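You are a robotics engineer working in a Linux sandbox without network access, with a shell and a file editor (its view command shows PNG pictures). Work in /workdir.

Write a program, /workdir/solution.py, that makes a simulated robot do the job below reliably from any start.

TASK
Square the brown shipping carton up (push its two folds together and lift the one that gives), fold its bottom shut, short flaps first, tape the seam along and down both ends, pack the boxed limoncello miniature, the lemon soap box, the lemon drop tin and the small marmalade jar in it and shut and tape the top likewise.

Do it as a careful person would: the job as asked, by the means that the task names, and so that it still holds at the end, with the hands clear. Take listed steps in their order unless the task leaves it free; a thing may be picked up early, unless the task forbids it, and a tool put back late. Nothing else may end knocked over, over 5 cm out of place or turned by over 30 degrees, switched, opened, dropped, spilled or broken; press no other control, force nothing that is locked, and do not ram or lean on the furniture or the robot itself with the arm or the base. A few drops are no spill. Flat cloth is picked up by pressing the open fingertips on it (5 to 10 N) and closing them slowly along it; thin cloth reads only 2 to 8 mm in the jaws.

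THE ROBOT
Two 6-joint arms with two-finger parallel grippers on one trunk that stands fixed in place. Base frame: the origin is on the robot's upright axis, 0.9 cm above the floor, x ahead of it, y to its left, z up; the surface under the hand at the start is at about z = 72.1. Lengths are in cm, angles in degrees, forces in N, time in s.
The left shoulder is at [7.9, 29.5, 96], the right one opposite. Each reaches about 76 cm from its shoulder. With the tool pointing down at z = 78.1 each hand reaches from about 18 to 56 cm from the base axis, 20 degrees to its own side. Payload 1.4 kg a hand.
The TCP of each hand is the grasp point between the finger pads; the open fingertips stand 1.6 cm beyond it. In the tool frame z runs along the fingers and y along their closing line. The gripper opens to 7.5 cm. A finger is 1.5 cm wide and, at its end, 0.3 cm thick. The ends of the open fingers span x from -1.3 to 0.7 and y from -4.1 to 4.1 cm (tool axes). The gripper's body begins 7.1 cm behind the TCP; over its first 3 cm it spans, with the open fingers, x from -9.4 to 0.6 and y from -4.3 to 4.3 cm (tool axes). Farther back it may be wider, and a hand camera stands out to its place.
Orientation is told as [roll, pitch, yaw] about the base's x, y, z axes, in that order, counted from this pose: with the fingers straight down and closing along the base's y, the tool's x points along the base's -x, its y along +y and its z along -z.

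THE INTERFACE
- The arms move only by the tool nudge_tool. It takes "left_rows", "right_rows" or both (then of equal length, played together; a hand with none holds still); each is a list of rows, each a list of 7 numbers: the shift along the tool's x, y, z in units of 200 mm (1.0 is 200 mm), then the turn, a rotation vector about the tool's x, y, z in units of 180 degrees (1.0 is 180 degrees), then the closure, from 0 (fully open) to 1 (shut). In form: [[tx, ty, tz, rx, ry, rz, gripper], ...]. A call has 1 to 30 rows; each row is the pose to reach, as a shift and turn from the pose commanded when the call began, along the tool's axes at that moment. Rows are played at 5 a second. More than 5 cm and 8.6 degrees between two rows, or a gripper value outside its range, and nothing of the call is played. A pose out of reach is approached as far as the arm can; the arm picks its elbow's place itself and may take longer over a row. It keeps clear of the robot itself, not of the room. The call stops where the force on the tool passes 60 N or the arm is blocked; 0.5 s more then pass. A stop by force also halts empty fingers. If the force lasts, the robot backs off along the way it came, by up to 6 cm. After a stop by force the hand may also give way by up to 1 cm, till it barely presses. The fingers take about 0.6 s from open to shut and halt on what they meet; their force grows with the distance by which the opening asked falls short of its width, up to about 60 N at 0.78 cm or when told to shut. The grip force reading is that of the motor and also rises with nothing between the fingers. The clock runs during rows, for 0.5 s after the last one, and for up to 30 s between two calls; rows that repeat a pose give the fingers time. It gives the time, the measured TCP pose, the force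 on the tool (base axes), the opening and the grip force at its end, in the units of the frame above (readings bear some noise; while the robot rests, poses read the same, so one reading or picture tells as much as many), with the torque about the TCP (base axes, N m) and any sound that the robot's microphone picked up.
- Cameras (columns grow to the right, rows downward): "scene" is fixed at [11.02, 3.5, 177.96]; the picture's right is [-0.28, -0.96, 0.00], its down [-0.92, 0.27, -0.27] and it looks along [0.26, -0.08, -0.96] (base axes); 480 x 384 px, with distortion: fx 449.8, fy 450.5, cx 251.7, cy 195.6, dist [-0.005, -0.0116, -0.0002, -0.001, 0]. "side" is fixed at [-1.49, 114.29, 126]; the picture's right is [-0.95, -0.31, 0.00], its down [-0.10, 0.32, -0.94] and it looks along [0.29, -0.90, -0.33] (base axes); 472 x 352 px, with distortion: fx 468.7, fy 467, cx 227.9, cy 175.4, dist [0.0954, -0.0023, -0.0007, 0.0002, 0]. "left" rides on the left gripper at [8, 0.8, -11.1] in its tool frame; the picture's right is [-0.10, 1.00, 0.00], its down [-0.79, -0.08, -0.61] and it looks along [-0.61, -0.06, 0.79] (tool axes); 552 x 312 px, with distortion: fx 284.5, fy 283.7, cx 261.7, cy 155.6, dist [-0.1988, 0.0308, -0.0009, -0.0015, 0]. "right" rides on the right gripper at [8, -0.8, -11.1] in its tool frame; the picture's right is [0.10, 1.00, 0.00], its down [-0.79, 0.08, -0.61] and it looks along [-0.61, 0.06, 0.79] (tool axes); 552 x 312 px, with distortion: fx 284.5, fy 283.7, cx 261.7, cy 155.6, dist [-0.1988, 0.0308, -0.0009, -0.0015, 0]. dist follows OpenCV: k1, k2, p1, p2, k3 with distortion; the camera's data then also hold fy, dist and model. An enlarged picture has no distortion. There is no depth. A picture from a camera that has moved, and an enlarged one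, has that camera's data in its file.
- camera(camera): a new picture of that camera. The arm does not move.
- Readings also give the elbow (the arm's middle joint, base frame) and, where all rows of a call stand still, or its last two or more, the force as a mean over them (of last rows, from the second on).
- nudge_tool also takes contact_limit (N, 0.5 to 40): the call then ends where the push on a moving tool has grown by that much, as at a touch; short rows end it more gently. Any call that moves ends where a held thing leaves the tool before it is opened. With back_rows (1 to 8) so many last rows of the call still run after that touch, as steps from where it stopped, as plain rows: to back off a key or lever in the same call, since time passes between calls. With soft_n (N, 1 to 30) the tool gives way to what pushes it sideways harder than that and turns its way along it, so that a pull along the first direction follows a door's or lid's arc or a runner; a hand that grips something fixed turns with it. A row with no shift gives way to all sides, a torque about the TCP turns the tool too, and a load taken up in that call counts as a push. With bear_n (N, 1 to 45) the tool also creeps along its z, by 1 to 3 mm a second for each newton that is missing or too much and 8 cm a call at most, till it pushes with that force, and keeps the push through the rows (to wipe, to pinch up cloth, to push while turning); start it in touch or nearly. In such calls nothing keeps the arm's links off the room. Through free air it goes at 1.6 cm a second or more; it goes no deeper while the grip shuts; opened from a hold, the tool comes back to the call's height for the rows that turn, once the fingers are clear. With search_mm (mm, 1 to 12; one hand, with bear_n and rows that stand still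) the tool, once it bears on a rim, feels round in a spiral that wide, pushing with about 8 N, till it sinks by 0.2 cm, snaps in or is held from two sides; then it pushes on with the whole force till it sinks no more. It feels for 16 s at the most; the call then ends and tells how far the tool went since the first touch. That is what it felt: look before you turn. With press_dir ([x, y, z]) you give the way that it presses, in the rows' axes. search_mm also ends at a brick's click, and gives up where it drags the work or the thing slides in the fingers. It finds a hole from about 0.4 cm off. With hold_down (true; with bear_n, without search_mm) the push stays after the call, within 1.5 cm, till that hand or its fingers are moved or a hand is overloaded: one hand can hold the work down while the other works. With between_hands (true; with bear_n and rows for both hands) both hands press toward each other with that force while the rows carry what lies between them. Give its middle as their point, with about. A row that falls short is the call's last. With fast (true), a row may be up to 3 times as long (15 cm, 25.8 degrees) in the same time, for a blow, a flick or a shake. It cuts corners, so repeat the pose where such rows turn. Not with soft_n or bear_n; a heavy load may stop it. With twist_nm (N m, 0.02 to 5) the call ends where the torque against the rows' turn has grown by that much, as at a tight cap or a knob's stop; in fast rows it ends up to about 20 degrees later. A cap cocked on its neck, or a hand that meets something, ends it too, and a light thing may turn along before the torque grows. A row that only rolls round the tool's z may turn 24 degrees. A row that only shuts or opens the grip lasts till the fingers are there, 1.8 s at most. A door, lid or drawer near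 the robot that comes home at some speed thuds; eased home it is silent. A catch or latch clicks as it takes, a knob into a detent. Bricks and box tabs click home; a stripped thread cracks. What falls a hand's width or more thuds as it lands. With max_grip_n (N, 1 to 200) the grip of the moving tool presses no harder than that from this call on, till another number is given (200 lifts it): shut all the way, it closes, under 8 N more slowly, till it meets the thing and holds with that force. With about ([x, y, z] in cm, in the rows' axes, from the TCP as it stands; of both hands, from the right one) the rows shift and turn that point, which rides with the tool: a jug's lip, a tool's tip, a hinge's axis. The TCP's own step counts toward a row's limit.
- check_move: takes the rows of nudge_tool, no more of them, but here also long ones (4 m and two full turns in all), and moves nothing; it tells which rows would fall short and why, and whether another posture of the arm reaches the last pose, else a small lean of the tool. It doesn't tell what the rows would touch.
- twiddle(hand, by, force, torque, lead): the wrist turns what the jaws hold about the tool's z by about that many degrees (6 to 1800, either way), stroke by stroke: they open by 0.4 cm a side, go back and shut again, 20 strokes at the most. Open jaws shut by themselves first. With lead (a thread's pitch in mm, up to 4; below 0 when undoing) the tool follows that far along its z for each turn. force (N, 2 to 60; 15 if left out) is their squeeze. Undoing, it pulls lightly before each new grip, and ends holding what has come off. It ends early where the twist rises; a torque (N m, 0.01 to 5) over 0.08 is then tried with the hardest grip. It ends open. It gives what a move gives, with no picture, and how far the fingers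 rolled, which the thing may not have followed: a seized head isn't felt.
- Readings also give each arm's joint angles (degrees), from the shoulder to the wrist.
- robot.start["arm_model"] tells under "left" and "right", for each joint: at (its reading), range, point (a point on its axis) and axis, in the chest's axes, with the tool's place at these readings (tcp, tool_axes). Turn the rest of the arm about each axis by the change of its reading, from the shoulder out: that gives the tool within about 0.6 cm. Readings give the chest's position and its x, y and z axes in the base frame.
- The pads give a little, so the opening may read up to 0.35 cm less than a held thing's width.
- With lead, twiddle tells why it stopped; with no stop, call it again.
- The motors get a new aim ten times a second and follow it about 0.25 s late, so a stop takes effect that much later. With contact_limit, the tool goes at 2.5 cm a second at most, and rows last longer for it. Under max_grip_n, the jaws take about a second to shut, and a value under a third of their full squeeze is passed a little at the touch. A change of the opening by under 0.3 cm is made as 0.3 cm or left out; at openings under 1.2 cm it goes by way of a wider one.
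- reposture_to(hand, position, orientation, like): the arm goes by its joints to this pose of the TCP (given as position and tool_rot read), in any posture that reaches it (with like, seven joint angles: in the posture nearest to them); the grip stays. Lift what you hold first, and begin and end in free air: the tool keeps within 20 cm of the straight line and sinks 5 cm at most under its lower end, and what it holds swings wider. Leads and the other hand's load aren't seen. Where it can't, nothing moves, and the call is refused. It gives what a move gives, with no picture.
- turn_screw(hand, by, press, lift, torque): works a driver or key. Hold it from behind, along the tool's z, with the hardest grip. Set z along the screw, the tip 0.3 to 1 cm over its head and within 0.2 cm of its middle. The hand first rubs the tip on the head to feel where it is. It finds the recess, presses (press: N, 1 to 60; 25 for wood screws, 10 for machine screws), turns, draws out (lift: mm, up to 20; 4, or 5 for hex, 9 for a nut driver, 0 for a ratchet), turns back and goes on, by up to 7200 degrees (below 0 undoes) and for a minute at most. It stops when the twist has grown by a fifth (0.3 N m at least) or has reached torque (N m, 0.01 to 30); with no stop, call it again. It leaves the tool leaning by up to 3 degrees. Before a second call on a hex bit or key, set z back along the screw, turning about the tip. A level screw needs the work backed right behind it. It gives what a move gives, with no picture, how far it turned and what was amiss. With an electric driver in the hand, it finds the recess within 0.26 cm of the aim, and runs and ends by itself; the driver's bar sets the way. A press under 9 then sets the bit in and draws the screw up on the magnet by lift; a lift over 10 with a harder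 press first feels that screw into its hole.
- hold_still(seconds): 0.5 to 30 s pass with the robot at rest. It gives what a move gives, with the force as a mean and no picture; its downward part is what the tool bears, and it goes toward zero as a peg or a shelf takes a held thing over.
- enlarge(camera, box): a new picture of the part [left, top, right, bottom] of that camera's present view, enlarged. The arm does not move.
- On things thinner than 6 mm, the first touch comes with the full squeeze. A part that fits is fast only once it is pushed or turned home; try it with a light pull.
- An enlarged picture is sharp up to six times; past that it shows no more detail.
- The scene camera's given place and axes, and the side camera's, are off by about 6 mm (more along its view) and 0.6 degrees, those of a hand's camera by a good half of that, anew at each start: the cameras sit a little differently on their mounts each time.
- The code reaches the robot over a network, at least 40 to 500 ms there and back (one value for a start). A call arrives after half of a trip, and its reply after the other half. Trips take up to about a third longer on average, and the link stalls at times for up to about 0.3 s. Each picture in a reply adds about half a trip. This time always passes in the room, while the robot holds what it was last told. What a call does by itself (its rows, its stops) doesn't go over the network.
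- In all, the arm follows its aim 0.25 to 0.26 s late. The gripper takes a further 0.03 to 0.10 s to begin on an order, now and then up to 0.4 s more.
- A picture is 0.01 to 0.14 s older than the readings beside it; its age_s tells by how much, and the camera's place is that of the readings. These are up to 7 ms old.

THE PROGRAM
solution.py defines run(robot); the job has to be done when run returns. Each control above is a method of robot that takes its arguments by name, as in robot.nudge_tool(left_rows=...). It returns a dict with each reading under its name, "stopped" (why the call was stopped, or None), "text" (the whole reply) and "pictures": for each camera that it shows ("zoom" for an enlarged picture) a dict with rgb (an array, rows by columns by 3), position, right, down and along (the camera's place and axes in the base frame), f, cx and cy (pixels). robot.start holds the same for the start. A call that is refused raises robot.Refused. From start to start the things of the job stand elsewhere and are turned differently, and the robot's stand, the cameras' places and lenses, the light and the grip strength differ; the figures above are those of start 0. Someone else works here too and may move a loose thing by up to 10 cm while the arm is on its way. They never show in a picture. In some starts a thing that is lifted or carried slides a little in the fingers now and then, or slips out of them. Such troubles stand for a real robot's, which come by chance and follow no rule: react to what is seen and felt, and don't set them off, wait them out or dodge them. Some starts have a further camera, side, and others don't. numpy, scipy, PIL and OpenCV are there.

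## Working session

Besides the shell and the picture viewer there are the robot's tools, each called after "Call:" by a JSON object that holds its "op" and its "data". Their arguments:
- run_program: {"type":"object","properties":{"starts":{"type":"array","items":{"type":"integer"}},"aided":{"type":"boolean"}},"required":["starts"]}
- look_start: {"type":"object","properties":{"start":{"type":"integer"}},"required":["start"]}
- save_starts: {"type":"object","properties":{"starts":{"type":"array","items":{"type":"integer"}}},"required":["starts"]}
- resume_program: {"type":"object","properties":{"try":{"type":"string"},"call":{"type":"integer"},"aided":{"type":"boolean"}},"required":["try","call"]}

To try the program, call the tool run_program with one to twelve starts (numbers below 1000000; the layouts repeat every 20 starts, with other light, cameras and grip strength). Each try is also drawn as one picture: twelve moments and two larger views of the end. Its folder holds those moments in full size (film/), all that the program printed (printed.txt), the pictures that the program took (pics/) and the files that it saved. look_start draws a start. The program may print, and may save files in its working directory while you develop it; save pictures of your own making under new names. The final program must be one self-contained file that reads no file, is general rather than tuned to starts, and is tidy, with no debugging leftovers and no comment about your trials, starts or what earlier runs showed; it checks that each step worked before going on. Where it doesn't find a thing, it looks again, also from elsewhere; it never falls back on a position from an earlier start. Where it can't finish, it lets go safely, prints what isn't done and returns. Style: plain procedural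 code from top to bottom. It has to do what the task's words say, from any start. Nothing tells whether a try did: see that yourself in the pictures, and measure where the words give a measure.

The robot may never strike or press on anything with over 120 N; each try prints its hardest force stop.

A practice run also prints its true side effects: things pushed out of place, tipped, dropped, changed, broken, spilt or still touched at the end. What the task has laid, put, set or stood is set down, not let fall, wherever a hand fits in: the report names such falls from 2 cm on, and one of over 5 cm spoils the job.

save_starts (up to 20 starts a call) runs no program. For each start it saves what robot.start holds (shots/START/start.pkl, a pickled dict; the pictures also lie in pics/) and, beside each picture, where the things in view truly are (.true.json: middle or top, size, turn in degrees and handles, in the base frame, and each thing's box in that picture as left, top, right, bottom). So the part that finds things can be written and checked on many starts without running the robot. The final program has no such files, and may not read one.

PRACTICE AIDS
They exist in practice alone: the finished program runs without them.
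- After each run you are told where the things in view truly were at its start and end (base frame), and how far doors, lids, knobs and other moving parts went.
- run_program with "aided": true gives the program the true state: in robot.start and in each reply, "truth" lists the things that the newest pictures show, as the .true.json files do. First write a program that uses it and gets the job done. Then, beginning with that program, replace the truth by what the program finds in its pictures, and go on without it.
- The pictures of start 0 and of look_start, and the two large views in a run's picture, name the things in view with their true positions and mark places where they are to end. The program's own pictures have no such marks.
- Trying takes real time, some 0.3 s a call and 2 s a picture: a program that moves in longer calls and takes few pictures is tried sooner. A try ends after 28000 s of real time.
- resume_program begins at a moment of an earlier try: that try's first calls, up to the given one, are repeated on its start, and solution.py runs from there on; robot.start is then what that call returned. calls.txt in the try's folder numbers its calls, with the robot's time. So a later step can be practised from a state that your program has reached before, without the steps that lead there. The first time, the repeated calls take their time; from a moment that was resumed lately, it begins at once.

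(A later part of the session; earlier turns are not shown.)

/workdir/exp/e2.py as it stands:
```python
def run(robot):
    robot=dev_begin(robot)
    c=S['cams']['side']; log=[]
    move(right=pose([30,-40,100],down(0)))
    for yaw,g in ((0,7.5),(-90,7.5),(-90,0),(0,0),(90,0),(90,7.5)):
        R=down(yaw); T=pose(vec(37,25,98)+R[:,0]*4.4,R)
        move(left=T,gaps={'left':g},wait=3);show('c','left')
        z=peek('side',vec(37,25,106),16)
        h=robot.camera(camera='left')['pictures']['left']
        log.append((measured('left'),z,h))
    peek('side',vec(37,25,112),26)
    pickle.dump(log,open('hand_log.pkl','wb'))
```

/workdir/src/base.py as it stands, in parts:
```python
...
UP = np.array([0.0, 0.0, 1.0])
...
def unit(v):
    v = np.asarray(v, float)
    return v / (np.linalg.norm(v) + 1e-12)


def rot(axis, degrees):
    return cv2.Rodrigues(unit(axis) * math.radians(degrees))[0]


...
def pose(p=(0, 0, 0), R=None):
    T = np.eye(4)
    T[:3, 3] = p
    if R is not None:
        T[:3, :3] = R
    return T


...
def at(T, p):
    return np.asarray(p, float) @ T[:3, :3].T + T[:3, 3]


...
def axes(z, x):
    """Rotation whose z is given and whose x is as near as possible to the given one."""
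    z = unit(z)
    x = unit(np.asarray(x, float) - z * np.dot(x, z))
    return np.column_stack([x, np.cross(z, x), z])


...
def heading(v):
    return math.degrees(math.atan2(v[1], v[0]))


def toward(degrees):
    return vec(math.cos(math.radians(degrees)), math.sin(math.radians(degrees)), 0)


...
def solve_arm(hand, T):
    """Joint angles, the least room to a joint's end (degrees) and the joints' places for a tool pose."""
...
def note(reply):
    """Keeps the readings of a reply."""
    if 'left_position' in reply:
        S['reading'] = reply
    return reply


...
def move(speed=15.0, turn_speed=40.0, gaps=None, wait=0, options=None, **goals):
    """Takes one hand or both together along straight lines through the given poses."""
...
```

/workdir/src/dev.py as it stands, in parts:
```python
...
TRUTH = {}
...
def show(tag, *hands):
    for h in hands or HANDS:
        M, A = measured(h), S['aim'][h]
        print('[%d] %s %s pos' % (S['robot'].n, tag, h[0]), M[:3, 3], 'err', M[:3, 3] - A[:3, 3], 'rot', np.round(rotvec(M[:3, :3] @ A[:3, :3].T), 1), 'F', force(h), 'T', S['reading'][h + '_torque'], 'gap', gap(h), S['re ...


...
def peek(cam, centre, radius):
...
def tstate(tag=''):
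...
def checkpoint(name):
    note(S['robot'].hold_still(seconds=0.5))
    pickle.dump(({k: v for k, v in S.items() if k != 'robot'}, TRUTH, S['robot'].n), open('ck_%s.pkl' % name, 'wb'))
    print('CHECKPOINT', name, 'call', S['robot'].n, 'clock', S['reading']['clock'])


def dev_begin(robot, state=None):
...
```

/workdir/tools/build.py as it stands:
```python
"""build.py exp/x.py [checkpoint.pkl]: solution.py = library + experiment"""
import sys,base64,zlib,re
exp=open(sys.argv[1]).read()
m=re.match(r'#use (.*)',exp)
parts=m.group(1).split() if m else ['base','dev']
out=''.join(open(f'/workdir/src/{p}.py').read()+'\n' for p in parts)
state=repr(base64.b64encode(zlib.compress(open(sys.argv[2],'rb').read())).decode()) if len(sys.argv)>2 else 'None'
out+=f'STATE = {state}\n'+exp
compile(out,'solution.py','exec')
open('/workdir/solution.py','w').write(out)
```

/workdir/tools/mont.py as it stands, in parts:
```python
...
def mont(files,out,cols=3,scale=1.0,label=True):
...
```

View /workdir/view/a.png

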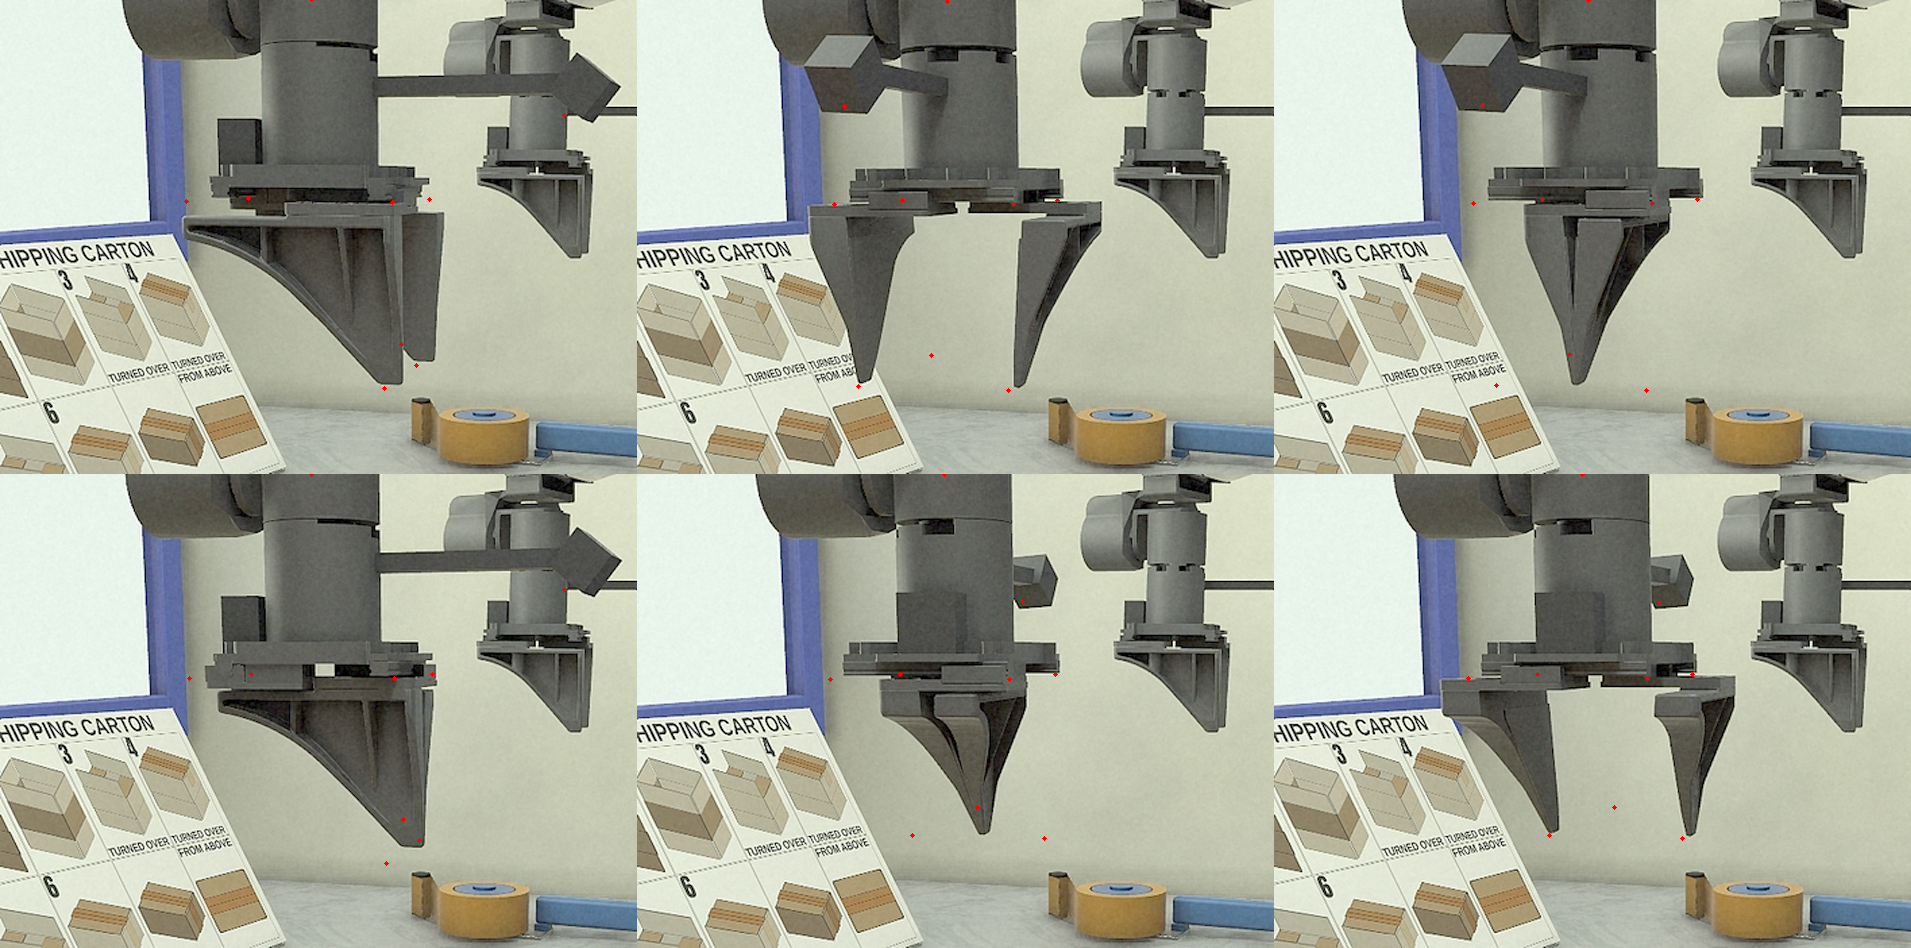

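```bash
cd /workdir; cat >> src/dev.py <<'E'

def carton0():
    t = TRUTH['carton']
    return pose([t['centre'][0], t['centre'][1], t['foot_top_z'][0]], rot(UP, t['yaw']))


def tip(p, R, off=(0, 0, 1.6)):
    return pose(np.asarray(p, float) - R @ np.asarray(off, float), R)


def chk(hand, Ts):
    r = [solve_arm(hand, T) for T in (Ts if isinstance(Ts, list) else [Ts])]
    k = int(np.argmin([a[1] for a in r]))
    if r[k][1] < 3: print('!! reach', hand, k, r[k][0], round(r[k][1], 1))
    return Ts

E
cat > exp/e3.py <<'E'
def run(robot):
    robot=dev_begin(robot)
    C=carton0(); e,f=C[:3,0],C[:3,1]
    def lean(d,t): return unit(d)*math.sin(math.radians(t))-UP*math.cos(math.radians(t))
    RL=axes(lean(e,40),-e); RR=axes(lean(-e,30),e)
    L=lambda x,z: chk('left',tip(at(C,[x,0,z]),RL)); Rr=lambda x,z: chk('right',tip(at(C,[x,0,z]),RR))
    move(left=L(-13.5,12),right=Rr(28.5,12),gaps={'left':6,'right':6})
    move(left=L(-13.5,1.5),right=Rr(28.5,1.5),wait=2); show('above')
    for z in (0.6,0.3,0,-0.3,-0.6,-1):
        move(left=L(-13.5,z),right=Rr(28.5,z),wait=2); show('z %g'%z)
    move(left=L(-12,0),right=Rr(27,0.0),speed=3,wait=2); show('in')
    peek('side',at(C,[8,0,8]),28)
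    for x in (26.5,26,25.5,25):
        move(right=Rr(x,0.0),speed=2,wait=2); show('push %g'%x); tstate()
    peek('side',at(C,[8,0,8]),28); tstate()
    for a in (15,30,45,60,75,90):
        ar=math.radians(a)
        move(right=Rr(11+14.3*math.cos(ar),14.3*math.sin(ar)-1),speed=4,wait=2); show('arc %g'%a); tstate()
        if a%30==0: peek('side',at(C,[8,0,8]),28); tstate()
    checkpoint('sq')
    move(right=Rr(30,16),speed=6); peek('side',at(C,[8,0,8]),28); tstate()
    robot.hold_still(seconds=10);peek('side',at(C,[8,0,8]),28); tstate()
E
python3 tools/build.py exp/e3.py
cat > tools/last.py <<'E'
import sys,glob
sys.path.insert(0,'/workdir/tools');from mont import mont
d=sorted(glob.glob('/workdir/runs/*'),key=lambda s:int(s.split('/')[-1].split('_')[0]))[-1]
cols=int(sys.argv[1]) if len(sys.argv)>1 else 4
sc=float(sys.argv[2]) if len(sys.argv)>2 else 1
fs=[f for f in sorted(glob.glob(d+'/pics/*.png')) if '/000_' not in f]
if len(sys.argv)>3: fs=eval('fs['+sys.argv[3]+']')
if fs: mont(fs,'/workdir/view/a.png',cols,sc)
print(d,len(fs))
E
```

```text
(no output)
```

Call:
{"op": "run_program", "data": {"starts": [19], "aided": true}}

```text
start 19: the program ran to its end; ended at 46 s after 29 calls; force stops 0; side effects: order board is still touched; picture: runs/006_start19/film.png
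truly, at the start (base frame, cm): brown shipping carton middle [39.6, -8.4, 72.7], turned -61.0 degrees; boxed limoncello miniature middle [43.8, 19.7, 75.1], turned 126.0 degrees; brown shipping carton inside top [35.7, -10.5, 80.4], turned -61.0 degrees; lemon soap box middle [51.0, 24.4, 74.7], turned 126.0 degrees; lemon drop tin middle [37.7, 9.7, 74.9], turned 123.0 degrees; small marmalade jar middle [32.2, 18.1, 75.4], turned 123.0 degrees; brown shipping carton left bottom flap middle [30.4, -9.4, 73.3], turned to 0.0 degrees (shut 90.0, open 0.0); brown shipping carton front bottom flap middle [31.8, -12.7, 72.7], turned to 0.0 degrees (shut 90.0, open 0.0); brown shipping carton left wall middle [37.9, -5.3, 73.3], turned to 2.0 degrees (shut 90.0, open 0.0); brown shipping carton left top flap middle [45.3, -1.2, 73.3], turned to 0.0 degrees (shut 90.0, open 0.0); brown shipping carton back bottom flap middle [39.0, -25.8, 73.6], turned to 0.0 degrees (shut 90.0, open 0.0); brown shipping carton front top flap middle [47.3, -4.1, 72.7], turned to 0.0 degrees (shut 90.0, open 0.0); order board middle [42.1, 18.6, 72.9], turned 123.0 degrees; brown shipping carton back wall middle [46.8, -21.5, 73.6], turned to 178.0 degrees (shut 90.0, open 0.0); brown shipping carton right bottom flap middle [41.1, -28.7, 72.9], turned to -0.0 degrees (shut 90.0, open 0.0); brown shipping carton right wall middle [48.5, -24.6, 72.9], turned to 2.0 degrees (shut 90.0, open 0.0)
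truly, at the end (base frame, cm): brown shipping carton middle [39.3, -7.9, 73.1], turned -60.0 degrees; boxed limoncello miniature middle [43.8, 19.7, 75.1], turned 126.0 degrees; brown shipping carton inside top [35.5, -10.3, 80.7], turned -60.0 degrees; lemon soap box middle [51.0, 24.4, 74.7], turned 126.0 degrees; lemon drop tin middle [41.7, 8.6, 75.2], turned 125.0 degrees; small marmalade jar middle [32.2, 18.0, 75.4], turned 123.0 degrees; brown shipping carton left wall middle [37.6, -4.8, 73.8], turned to 2.0 degrees (shut 90.0, open 0.0); brown shipping carton left top flap middle [44.9, -0.6, 73.8], turned to 0.4 degrees (shut 90.0, open 0.0); brown shipping carton front top flap middle [47.0, -3.5, 73.1], turned to -0.0 degrees (shut 90.0, open 0.0); brown shipping carton left bottom flap middle [30.2, -9.0, 73.8], turned to 0.0 degrees (shut 90.0, open 0.0); order board middle [42.1, 18.6, 72.9], turned 123.0 degrees; brown shipping carton front bottom flap middle [31.6, -12.2, 73.1], turned to -0.0 degrees (shut 90.0, open 0.0); brown shipping carton right wall middle [48.4, -24.0, 72.7], turned to 2.0 degrees (shut 90.0, open 0.0); brown shipping carton back wall middle [46.7, -20.9, 73.5], turned to 178.0 degrees (shut 90.0, open 0.0); brown shipping carton right top flap middle [55.8, -19.7, 72.7], turned to 0.0 degrees (shut 90.0, open 0.0); brown shipping carton right bottom flap middle [41.0, -28.1, 72.7], turned to 0.0 degrees (shut 90.0, open 0.0)
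truly, parts that move: brown shipping carton left bottom flap turns from 90 (shut) to 0 (open) degrees: 0 at the start, 0 to 0 on the way, 0 at the end; brown shipping carton front bottom flap turns from 90 (shut) to 0 (open) degrees: 0 at the start, 0 to 0 on the way, -0 at the end; brown shipping carton left wall turns from 90 (shut) to 0 (open) degrees: 2 at the start, 2 to 2 on the way, 2 at the end; brown shipping carton left top flap turns from 90 (shut) to 0 (open) degrees: 0 at the start, 0 to 0.4 on the way, 0.4 at the end; brown shipping carton back bottom flap turns from 90 (shut) to 0 (open) degrees: 0 at the start, 0 to 0 on the way, 0 at the end; brown shipping carton front top flap turns from 90 (shut) to 0 (open) degrees: 0 at the start, 0 to 0 on the way, -0 at the end; brown shipping carton back wall turns from 90 (shut) to 0 (open) degrees: 178 at the start, 178 to 178 on the way, 178 at the end; brown shipping carton right bottom flap turns from 90 (shut) to 0 (open) degrees: -0 at the start, -0 to -0 on the way, 0 at the end
rc 45 l pos [34.18  3.12 76.17] err [0.9  0.13 2.44] rot [-0.9 -1.3  3.7] F [-1.1  1.9  6.2] T [0.09, -0.1, 0.01] gap 6.0 0.2
[19] arc 45 r pos [ 48.83 -24.2   83.36] err [-1.39  3.36  0.36] rot [ -4.1   2.3 -14.6] F [-0.5 -0.5 -0.6] T [-0.03, -0.01, -0.01] gap 6.0 0.0
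[19]  truth: carton [39.3, -7.9, 73.1] yaw -60.0 tilt 2; leb=0; lew=2; let=0.4; bab=0; frt=-0; baw=178; rib=0; riw=2; rit=0; bat=0
!! reach right 0 [   1.38   49.34   63.97   81.68   63.7  -121.14] -3.1
[20] arc 60 l pos [34.18  3.11 76.17] err [0.9  0.12 2.44] rot [-0.9 -1.3  3.7] F [-1.2  0.6  5.4] T [0.13, -0.09, 0.04] gap 6.0 0.4
[20] arc 60 r pos [ 48.23 -21.24  85.57] err [-0.56  3.73  0.3 ] rot [ -4.1   2.2 -14.7] F [ 0.8  0.1 -0.9] T [-0.01, -0.03, 0.02] gap 6.0 0.1
[20]  truth: carton [39.3, -7.9, 73.1] yaw -60.0 tilt 2; leb=0; lew=2; let=0.4; bab=0; frt=-0; baw=178; riw=2; rit=0; bat=0
[21]  truth: carton [39.3, -7.9, 73.1] yaw -60.0 tilt 2; leb=0; lew=2; let=0.4; bab=0; frt=-0; baw=178; riw=2; rit=0; bat=0
!! reach right 0 [   5.41   44.     69.99   79.02   62.73 -116.76] 1.2
[22] arc 75 l pos [34.18  3.11 76.17] err [0.9  0.12 2.44] rot [-0.9 -1.3  3.7] F [-0.5  1.9  5.3] T [0.08, -0.09, 0.02] gap 6.0 0.4
[22] arc 75 r pos [ 47.48 -17.81  86.95] err [0.36 4.15 0.25] rot [ -4.2   2.2 -14.7] F [ 1.1 -0.3  0.3] T [-0.03, 0.01, 0.04] gap 6.0 0.1
[22]  truth: carton [39.3, -7.9, 73.1] yaw -60.0 tilt 2; leb=0; frb=-0; lew=2; let=0.4; frt=-0; baw=178; riw=2; rit=0; bat=0
[23] arc 90 l pos [34.18  3.11 76.17] err [0.9  0.12 2.44] rot [-0.9 -1.3  3.7] F [-0.8  2.1  6.4] T [0.1, -0.11, 0.01] gap 6.0 0.2
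[23] arc 90 r pos [ 46.64 -14.25  87.25] err [1.32 4.47 0.06] rot [ -4.3   2.1 -14.7] F [2.1 0.  0.4] T [-0.06, -0.03, -0.04] gap 6.0 0.1
[23]  truth: carton [39.3, -7.9, 73.1] yaw -60.0 tilt 2; leb=0; frb=-0; lew=2; let=0.4; frt=-0; baw=178; riw=2; rit=0; bat=0
[24]  truth: carton [39.3, -7.9, 73.1] yaw -60.0 tilt 2; leb=0; frb=-0; lew=2; let=0.4; frt=-0; baw=178; riw=2; rit=0; bat=0
CHECKPOINT sq call 25 clock 32.5
!! reach right 0 [ -10.37   71.5    13.76  114.86   67.26 -133.45] -26.9
   [26] right hand out of reach, approached as far as the arm can: row 12 (row 12: joint 4 at its end (1 is at the shoulder); short by 0.8 cm and 0.0 degrees)
[27]  truth: carton [39.3, -7.9, 73.1] yaw -60.0 tilt 2; leb=0; frb=-0; lew=2; let=0.4; frt=-0; baw=178; rib=0; riw=2; rit=0
[29]  truth: carton [39.3, -7.9, 73.1] yaw -60.0 tilt 2; leb=0; frb=-0; lew=2; let=0.4; frt=-0; baw=178; rib=0; riw=2; rit=0
```

```bash
cd /workdir; python3 tools/last.py; cat runs/006*/printed.txt | cut -c1-220
```

```text
/workdir/runs/006_start19 7
!! reach right 0 [  -9.05   75.24   13.76  110.59   66.81 -132.11] -22.6
   [1] right hand out of reach, approached as far as the arm can: row 15 (row 15: joint 4 at its end (1 is at the shoulder); short by 2.2 cm and 8.0 degrees)
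!! reach right 0 [  -9.05   79.42   28.63   91.54   66.81 -132.11] -14.1
[2] above l pos [34.68  3.07 79.27] err [ 2.12 -1.24  4.04] rot [-3.8 -4.   3.7] F [-0.6 -0.1  9.9] T [0.15, -0.16, 0.09] gap 6.0 0.0
[2] above r pos [ 50.59 -31.52  76.98] err [-3.21  2.51  1.59] rot [ -3.8   1.6 -14.7] F [ 0.  -0.5  0.8] T [-0.01, 0.05, -0.03] gap 6.0 0.0
!! reach right 0 [  -9.05   80.07   29.37   90.15   66.81 -132.11] -14.1
[3] z 0.6 l pos [35.38  2.44 79.21] err [ 2.82 -1.87  4.88] rot [-5.5 -6.   3.4] F [-2.1  0.  11.4] T [0.18, -0.2, 0.12] gap 6.0 0.0
[3] z 0.6 r pos [ 50.62 -31.61  76.1 ] err [-3.18  2.42  1.61] rot [ -3.8   1.6 -14.7] F [ 0.8  0.5 -0.9] T [-0.01, -0.02, -0.04] gap 6.0 0.1
!! reach right 0 [  -9.05   80.31   29.55   89.72   66.81 -132.11] -14.1
[4] z 0.3 l pos [35.58  2.27 79.15] err [ 3.02 -2.04  5.12] rot [-5.9 -6.7  3.3] F [-3.3  0.5 12.9] T [0.26, -0.21, 0.11] gap 6.0 0.1
[4] z 0.3 r pos [ 50.52 -31.6   75.75] err [-3.28  2.43  1.56] rot [ -3.9   1.7 -14.7] F [ 0.5 -0.1  0.2] T [0.0, 0.01, -0.02] gap 6.0 0.3
!! reach right 0 [  -9.05   80.58   29.7    89.31   66.81 -132.11] -14.1
[5] z 0 l pos [35.79  2.11 79.14] err [ 3.23 -2.2   5.41] rot [-6.4 -7.3  3.1] F [-1.8  1.3 12.1] T [0.29, -0.25, 0.14] gap 6.0 0.0
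[5] z 0 r pos [ 50.5  -31.61  75.45] err [-3.3   2.42  1.56] rot [ -3.8   1.8 -14.7] F [-1.2  0.1  0.9] T [0.02, 0.02, -0.02] gap 6.0 0.0
!! reach right 0 [  -9.05   80.85   29.83   88.91   66.81 -132.11] -14.1
[6] z -0.3 l pos [36.03  1.86 79.1 ] err [ 3.47 -2.45  5.67] rot [-7.  -8.   3.1] F [-1.4  0.  12.1] T [0.16, -0.24, 0.05] gap 6.01 0.2
[6] z -0.3 r pos [ 50.53 -31.61  75.42] err [-3.27  2.42  1.83] rot [ -3.8   1.7 -14.7] F [ 0.9 -0.3  2.3] T [0.01, 0.02, -0.03] gap 5.99 0.1
!! reach right 0 [  -9.05   81.14   29.92   88.53   66.81 -132.11] -14.1
[7] z -0.6 l pos [34.13  3.38 76.16] err [ 1.57 -0.93  3.03] rot [-2.9 -3.3  3.1] F [-0.7  1.8  6.4] T [0.13, -0.24, 0.07] gap 6.0 0.1
[7] z -0.6 r pos [ 50.58 -31.61  75.29] err [-3.22  2.42  2.  ] rot [ -3.8   1.6 -14.7] F [-0.6  0.2  1.2] T [-0.01, 0.06, 0.02] gap 6.0 0.1
!! reach right 0 [  -9.05   81.55   30.     88.04   66.81 -132.11] -14.1
[8] z -1 l pos [34.12  3.41 76.1 ] err [ 1.56 -0.9   3.37] rot [-2.9 -3.2  3. ] F [-1.8  0.7  8.7] T [0.21, -0.18, 0.05] gap 6.0 0.0
[8] z -1 r pos [ 50.58 -31.67  74.88] err [-3.22  2.36  1.99] rot [ -3.8   1.6 -14.7] F [-0.1 -0.5  1.9] T [-0.08, 0.03, 0.01] gap 6.0 0.1
!! reach right 0 [  -7.69   74.89   41.23   82.91   66.36 -130.71] -12.7
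[9] in l pos [34.17  3.12 76.17] err [0.89 0.13 2.44] rot [-0.9 -1.3  3.7] F [-0.5  2.2  6.6] T [0.12, -0.04, 0.01] gap 6.01 0.3
[9] in r pos [ 50.44 -30.82  75.05] err [-2.64  1.89  1.16] rot [ -4.1   1.2 -15.1] F [ 1.5 -1.3  1. ] T [0.05, -0.04, -0.01] gap 6.0 0.0
!! reach right 0 [  -7.23   73.48   44.09   81.28   66.21 -130.23] -12.2
[11] push 26.5 l pos [34.17  3.12 76.17] err [0.89 0.13 2.44] rot [-0.9 -1.3  3.7] F [-0.5  1.8  5.8] T [0.14, -0.07, 0.02] gap 6.0 0.5
[11] push 26.5 r pos [ 50.27 -30.35  75.1 ] err [-2.57  1.93  1.21] rot [ -4.2   1.4 -15. ] F [ 3.1 -1.8 -0.4] T [-0.03, -0.03, 0.02] gap 6.0 0.0
[11]  truth: carton [39.4, -8.1, 73.1] yaw -60.0 tilt 2; leb=0; lew=2; let=0.4; bab=0; frt=-0; baw=178; rib=0; riw=2; rit=0; bat=0
!! reach right 0 [  -6.76   72.19   46.68   79.77   66.06 -129.74] -11.7
[12] push 26 l pos [34.17  3.12 76.17] err [0.89 0.13 2.44] rot [-0.9 -1.3  3.7] F [-1.7  1.3  5.3] T [0.12, -0.07, 0.03] gap 6.0 0.2
[12] push 26 r pos [ 50.09 -29.9   75.13] err [-2.5   1.94  1.24] rot [ -4.3   1.3 -15.1] F [ 1.8 -0.8  0.3] T [-0.01, -0.04, 0.03] gap 6.0 0.2
[12]  truth: carton [39.3, -8.0, 73.1] yaw -60.0 tilt 2; leb=0; lew=2; let=0.4; bab=0; frt=-0; baw=178; rib=0; riw=2; rit=0; bat=0
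!! reach right 0 [  -6.28   71.01   49.06   78.37   65.91 -129.25] -11.2
[13] push 25.5 l pos [34.18  3.12 76.17] err [0.9  0.13 2.44] rot [-0.9 -1.3  3.7] F [-0.3  1.8  6.7] T [0.13, -0.11, -0.01] gap 6.0 0.3
[13] push 25.5 r pos [ 50.   -29.47  75.12] err [-2.35  1.93  1.23] rot [ -4.4   1.4 -15.1] F [ 2.  -1.8  0.5] T [-0.06, -0.07, -0.01] gap 6.0 0.0
[13]  truth: carton [39.3, -7.9, 73.1] yaw -60.0 tilt 2; leb=0; lew=2; let=0.4; bab=0; frt=-0; baw=178; rib=0; riw=2; rit=0; bat=0
!! reach right 0 [  -5.8    69.91   51.28   77.05   65.76 -128.75] -10.7
[14] push 25 l pos [34.18  3.12 76.17] err [0.9  0.13 2.44] rot [-0.9 -1.3  3.7] F [-1.2  2.3  6.5] T [0.1, -0.06, -0.02] gap 6.0 0.2
[14] push 25 r pos [ 49.93 -29.01  75.12] err [-2.18  1.96  1.23] rot [ -4.3   1.2 -15.2] F [ 2.2 -1.3  0.3] T [-0.06, -0.02, -0.03] gap 6.0 0.0
[14]  truth: carton [39.3, -7.9, 73.1] yaw -60.0 tilt 2; leb=0; lew=2; let=0.4; bab=0; frt=-0; baw=178; rib=0; riw=2; rit=0; bat=0
[15]  truth: carton [39.3, -7.9, 73.1] yaw -60.0 tilt 2; leb=0; lew=2; let=0.4; bab=0; frt=-0; baw=178; rib=0; riw=2; rit=0; bat=0
!! reach right 0 [  -5.62   66.88   50.98   80.3    65.7  -128.56] -10.6
[16] arc 15 l pos [34.18  3.12 76.17] err [0.9  0.13 2.44] rot [-0.9 -1.3  3.7] F [-1.5  2.5  5.3] T [0.11, -0.09, 0.02] gap 6.0 0.3
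[16] arc 15 r pos [ 49.43 -28.28  77.18] err [-2.59  2.52  0.59] rot [ -4.3   2.2 -14.5] F [ 0.2 -0.5 -0.4] T [-0.05, -0.03, 0.02] gap 6.0 0.0
[16]  truth: carton [39.3, -7.9, 73.1] yaw -60.0 tilt 2; leb=0; lew=2; let=0.4; bab=0; frt=-0; baw=178; rib=0; riw=2; rit=0; bat=0
!! reach right 0 [  -4.2    61.26   53.93   82.35   65.27 -127.08] -9.1
[17] arc 30 l pos [34.18  3.12 76.17] err [0.9  0.13 2.44] rot [-0.9 -1.3  3.7] F [-0.9  2.1  5.4] T [0.12, -0.11, 0.0] gap 6.0 0.2
[17] arc 30 r pos [ 49.24 -26.63  80.52] err [-2.08  2.92  0.48] rot [ -4.1   2.3 -14.6] F [ 1.  -0.4 -0.7] T [0.0, -0.05, -0.01] gap 6.0 0.0
[17]  truth: carton [39.3, -7.9, 73.1] yaw -60.0 tilt 2; leb=0; lew=2; let=0.4; bab=0; frt=-0; baw=178; rib=0; riw=2; rit=0; bat=0
[18]  truth: carton [39.3, -7.9, 73.1] yaw -60.0 tilt 2; leb=0; lew=2; let=0.4; bab=0; frt=-0; baw=178; rib=0; riw=2; rit=0; bat=0
!! reach right 0 [  -1.86   55.25   58.45   82.79   64.58 -124.6 ] -6.6
[19] arc 45 l pos [34.18  3.12 76.17] err [0.9  0.13 2.44] rot [-0.9 -1.3  3.7] F [-1.1  1.9  6.2] T [0.09, -0.1, 0.01] gap 6.0 0.2
[19] arc 45 r pos [ 48.83 -24.2   83.36] err [-1.39  3.36  0.36] rot [ -4.1   2.3 -14.6] F [-0.5 -0.5 -0.6] T [-0.03, -0.01, -0.01] gap 6.0 0.0
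[19]  truth: carton [39.3, -7.9, 73.1] yaw -60.0 tilt 2; leb=0; lew=2; let=0.4; bab=0; frt=-0; baw=178; rib=0; riw=2; rit=0; bat=0
!! reach right 0 [   1.38   49.34   63.97   81.68   63.7  -121.14] -3.1
[20] arc 60 l pos [34.18  3.11 76.17] err [0.9  0.12 2.44] rot [-0.9 -1.3  3.7] F [-1.2  0.6  5.4] T [0.13, -0.09, 0.04] gap 6.0 0.4
[20] arc 60 r pos [ 48.23 -21.24  85.57] err [-0.56  3.73  0.3 ] rot [ -4.1   2.2 -14.7] F [ 0.8  0.1 -0.9] T [-0.01, -0.03, 0.02] gap 6.0 0.1
[20]  truth: carton [39.3, -7.9, 73.1] yaw -60.0 tilt 2; leb=0; lew=2; let=0.4; bab=0; frt=-0; baw=178; riw=2; rit=0; bat=0
[21]  truth: carton [39.3, -7.9, 73.1] yaw -60.0 tilt 2; leb=0; lew=2; let=0.4; bab=0; frt=-0; baw=178; riw=2; rit=0; bat=0
!! reach right 0 [   5.41   44.     69.99   79.02   62.73 -116.76] 1.2
[22] arc 75 l pos [34.18  3.11 76.17] err [0.9  0.12 2.44] rot [-0.9 -1.3  3.7] F [-0.5  1.9  5.3] T [0.08, -0.09, 0.02] gap 6.0 0.4
[22] arc 75 r pos [ 47.48 -17.81  86.95] err [0.36 4.15 0.25] rot [ -4.2   2.2 -14.7] F [ 1.1 -0.3  0.3] T [-0.03, 0.01, 0.04] gap 6.0 0.1
[22]  truth: carton [39.3, -7.9, 73.1] yaw -60.0 tilt 2; leb=0; frb=-0; lew=2; let=0.4; frt=-0; baw=178; riw=2; rit=0; bat=0
[23] arc 90 l pos [34.18  3.11 76.17] err [0.9  0.12 2.44] rot [-0.9 -1.3  3.7] F [-0.8  2.1  6.4] T [0.1, -0.11, 0.01] gap 6.0 0.2
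[23] arc 90 r pos [ 46.64 -14.25  87.25] err [1.32 4.47 0.06] rot [ -4.3   2.1 -14.7] F [2.1 0.  0.4] T [-0.06, -0.03, -0.04] gap 6.0 0.1
[23]  truth: carton [39.3, -7.9, 73.1] yaw -60.0 tilt 2; leb=0; frb=-0; lew=2; let=0.4; frt=-0; baw=178; riw=2; rit=0; bat=0
[24]  truth: carton [39.3, -7.9, 73.1] yaw -60.0 tilt 2; leb=0; frb=-0; lew=2; let=0.4; frt=-0; baw=178; riw=2; rit=0; bat=0
CHECKPOINT sq call 25 clock 32.5
!! reach right 0 [ -10.37   71.5    13.76  114.86   67.26 -133.45] -26.9
   [26] right hand out of reach, approached as far as the arm can: row 12 (row 12: joint 4 at its end (1 is at the shoulder); short by 0.8 cm and 0.0 degrees)
[27]  truth: carton [39.3, -7.9, 73.1] yaw -60.0 tilt 2; leb=0; frb=-0; lew=2; let=0.4; frt=-0; baw=178; rib=0; riw=2; rit=0
[29]  truth: carton [39.3, -7.9, 73.1] yaw -60.0 tilt 2; leb=0; frb=-0; lew=2; let=0.4; frt=-0; baw=178; rib=0; riw=2; rit=0
```

View /workdir/view/a.png

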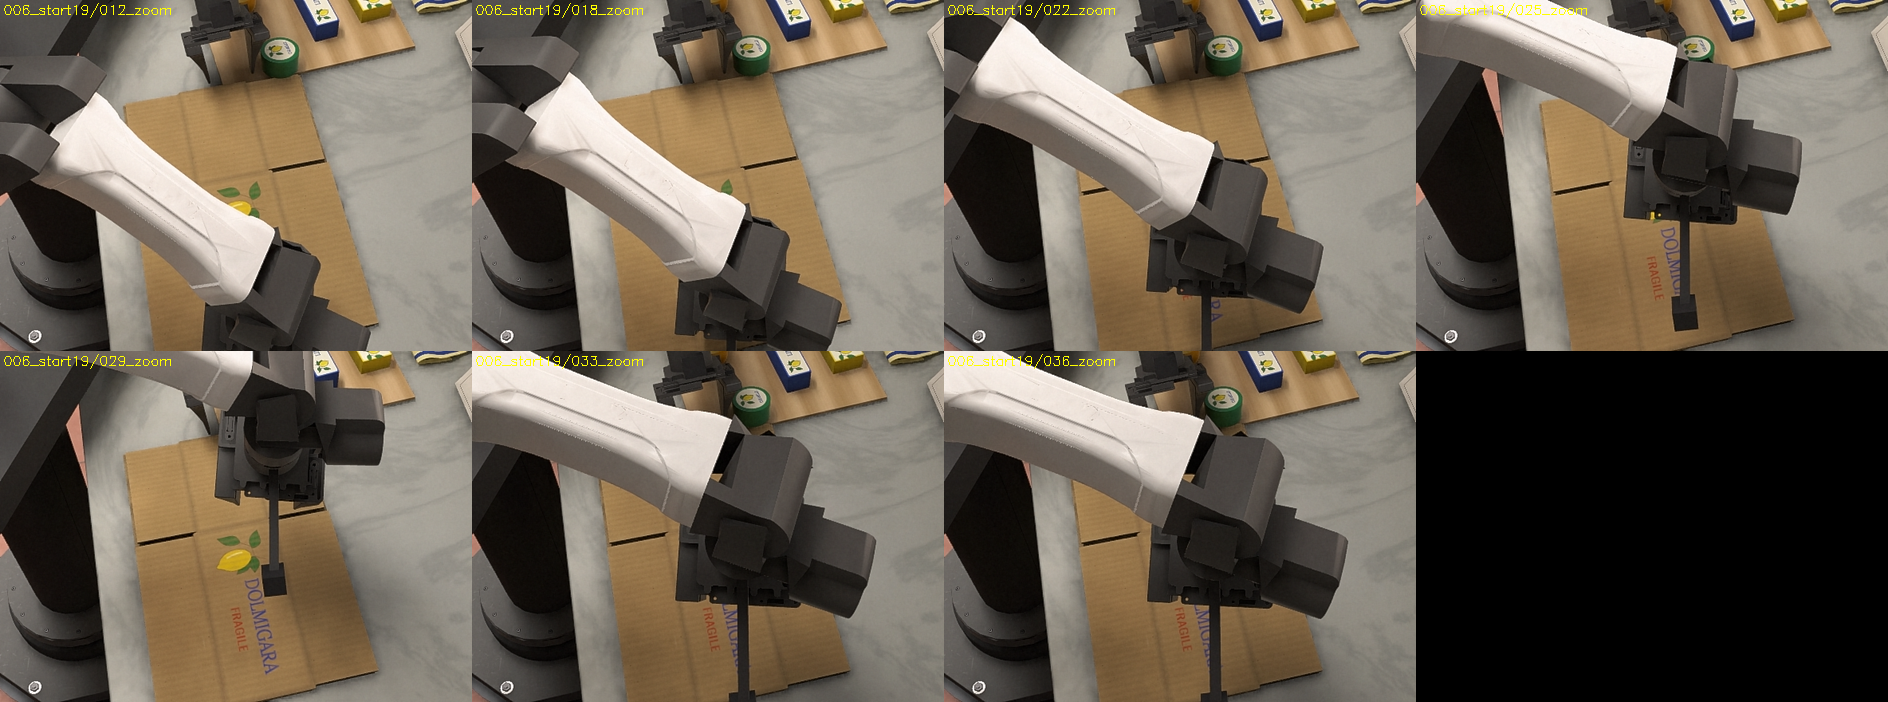

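```bash
cd /workdir; cat > tools/maps.py <<'E'
import pickle,sys,json,glob
exec(open('/workdir/src/base.py').read())
sys.path.insert(0,'tools');from mont import mont
ims=[];LAY={}
for s in range(20):
    st=pickle.load(open(f'shots/{s}/start.pkl','rb'));c=st['pictures']['scene']
    T={}
    for f in glob.glob(f'/workdir/shots/{s}/pics/*.true.json'):
        for t in json.load(open(f))['things']: T[t['name'].replace('brown shipping ','')]=t
    lw=T['carton left wall']; ax=np.array(lw['axis']); yaw=heading(-ax)-90
    if 'carton' in T: yaw=T['carton']['yaw']
    ctr=np.array(lw['centre'])+3.5*toward(yaw); ctr[2]-=0.8
    LAY[s]=dict(T=T,yaw=yaw,ctr=ctr)
    k=3.0
    X,Y=np.meshgrid(95-np.arange(int(95*k))/k,60-np.arange(int(155*k))/k,indexing='ij')
    d=np.stack([X,Y,X*0+ctr[2]],-1)-c['position'];z=d@c['along'];a=d@c['right']/z;b=d@c['down']/z;r=a*a+b*b;g=1+c['dist'][0]*r+c['dist'][1]*r*r
    im=cv2.remap(c['rgb'][:,:,::-1].copy(),(c['cx']+c['f']*a*g).astype('f'),(c['cy']+c['fy']*b*g).astype('f'),cv2.INTER_LINEAR)
    P=lambda p:(int((60-p[1])*k),int((95-p[0])*k))
    for y in (30,-30):
        cv2.circle(im,P((6,y)),int(53*k),(0,255,0),1)
    cv2.circle(im,P((6,30)),int(70*k),(0,255,255),1)
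    C=pose(ctr,rot(UP,yaw));cv2.polylines(im,[np.array([P(at(C,(x,y,0))) for x,y in((-11,-12.5),(26,-12.5),(26,12.5),(-11,12.5))])],False,(0,0,255),1)
    cv2.circle(im,P(at(C,(7,-12.5,0))),4,(0,0,255),-1)
    cv2.putText(im,str(s),(3,20),0,0.7,(255,255,0),2);ims.append(im)
    print(s,round(yaw),np.round(at(C,(7.5,0,0))),end='; ')
mont(ims,'view/a.png',4);pickle.dump(LAY,open('tools/lay.pkl','wb'))
E
python3 tools/maps.py
```

```text
0 -103 [ 34. -16.  72.]; 1 -108 [ 39. -45.  74.]; 2 -95 [ 34. -38.  72.]; 3 -74 [ 39. -25.  73.]; 4 -69 [ 47. -17.  73.]; 5 -70 [ 40. -26.  72.]; 6 -81 [ 41. -24.  73.]; 7 -75 [46. -9. 74.]; 8 -13 [ 38. -12.  73.]; 9 -11 [ 36. -13.  72.]; 10 -31 [ 56. -11.  72.]; 11 -102 [ 41. -23.  73.]; 12 -126 [ 21. -34.  73.]; 13 -112 [ 36. -34.  72.]; 14 -66 [ 43. -24.  73.]; 15 -96 [ 49. -19.  72.]; 16 -67 [ 42. -26.  73.]; 17 14 [39. -5. 72.]; 18 -86 [ 30. -27.  72.]; 19 -61 [ 43. -15.  72.]; 
```

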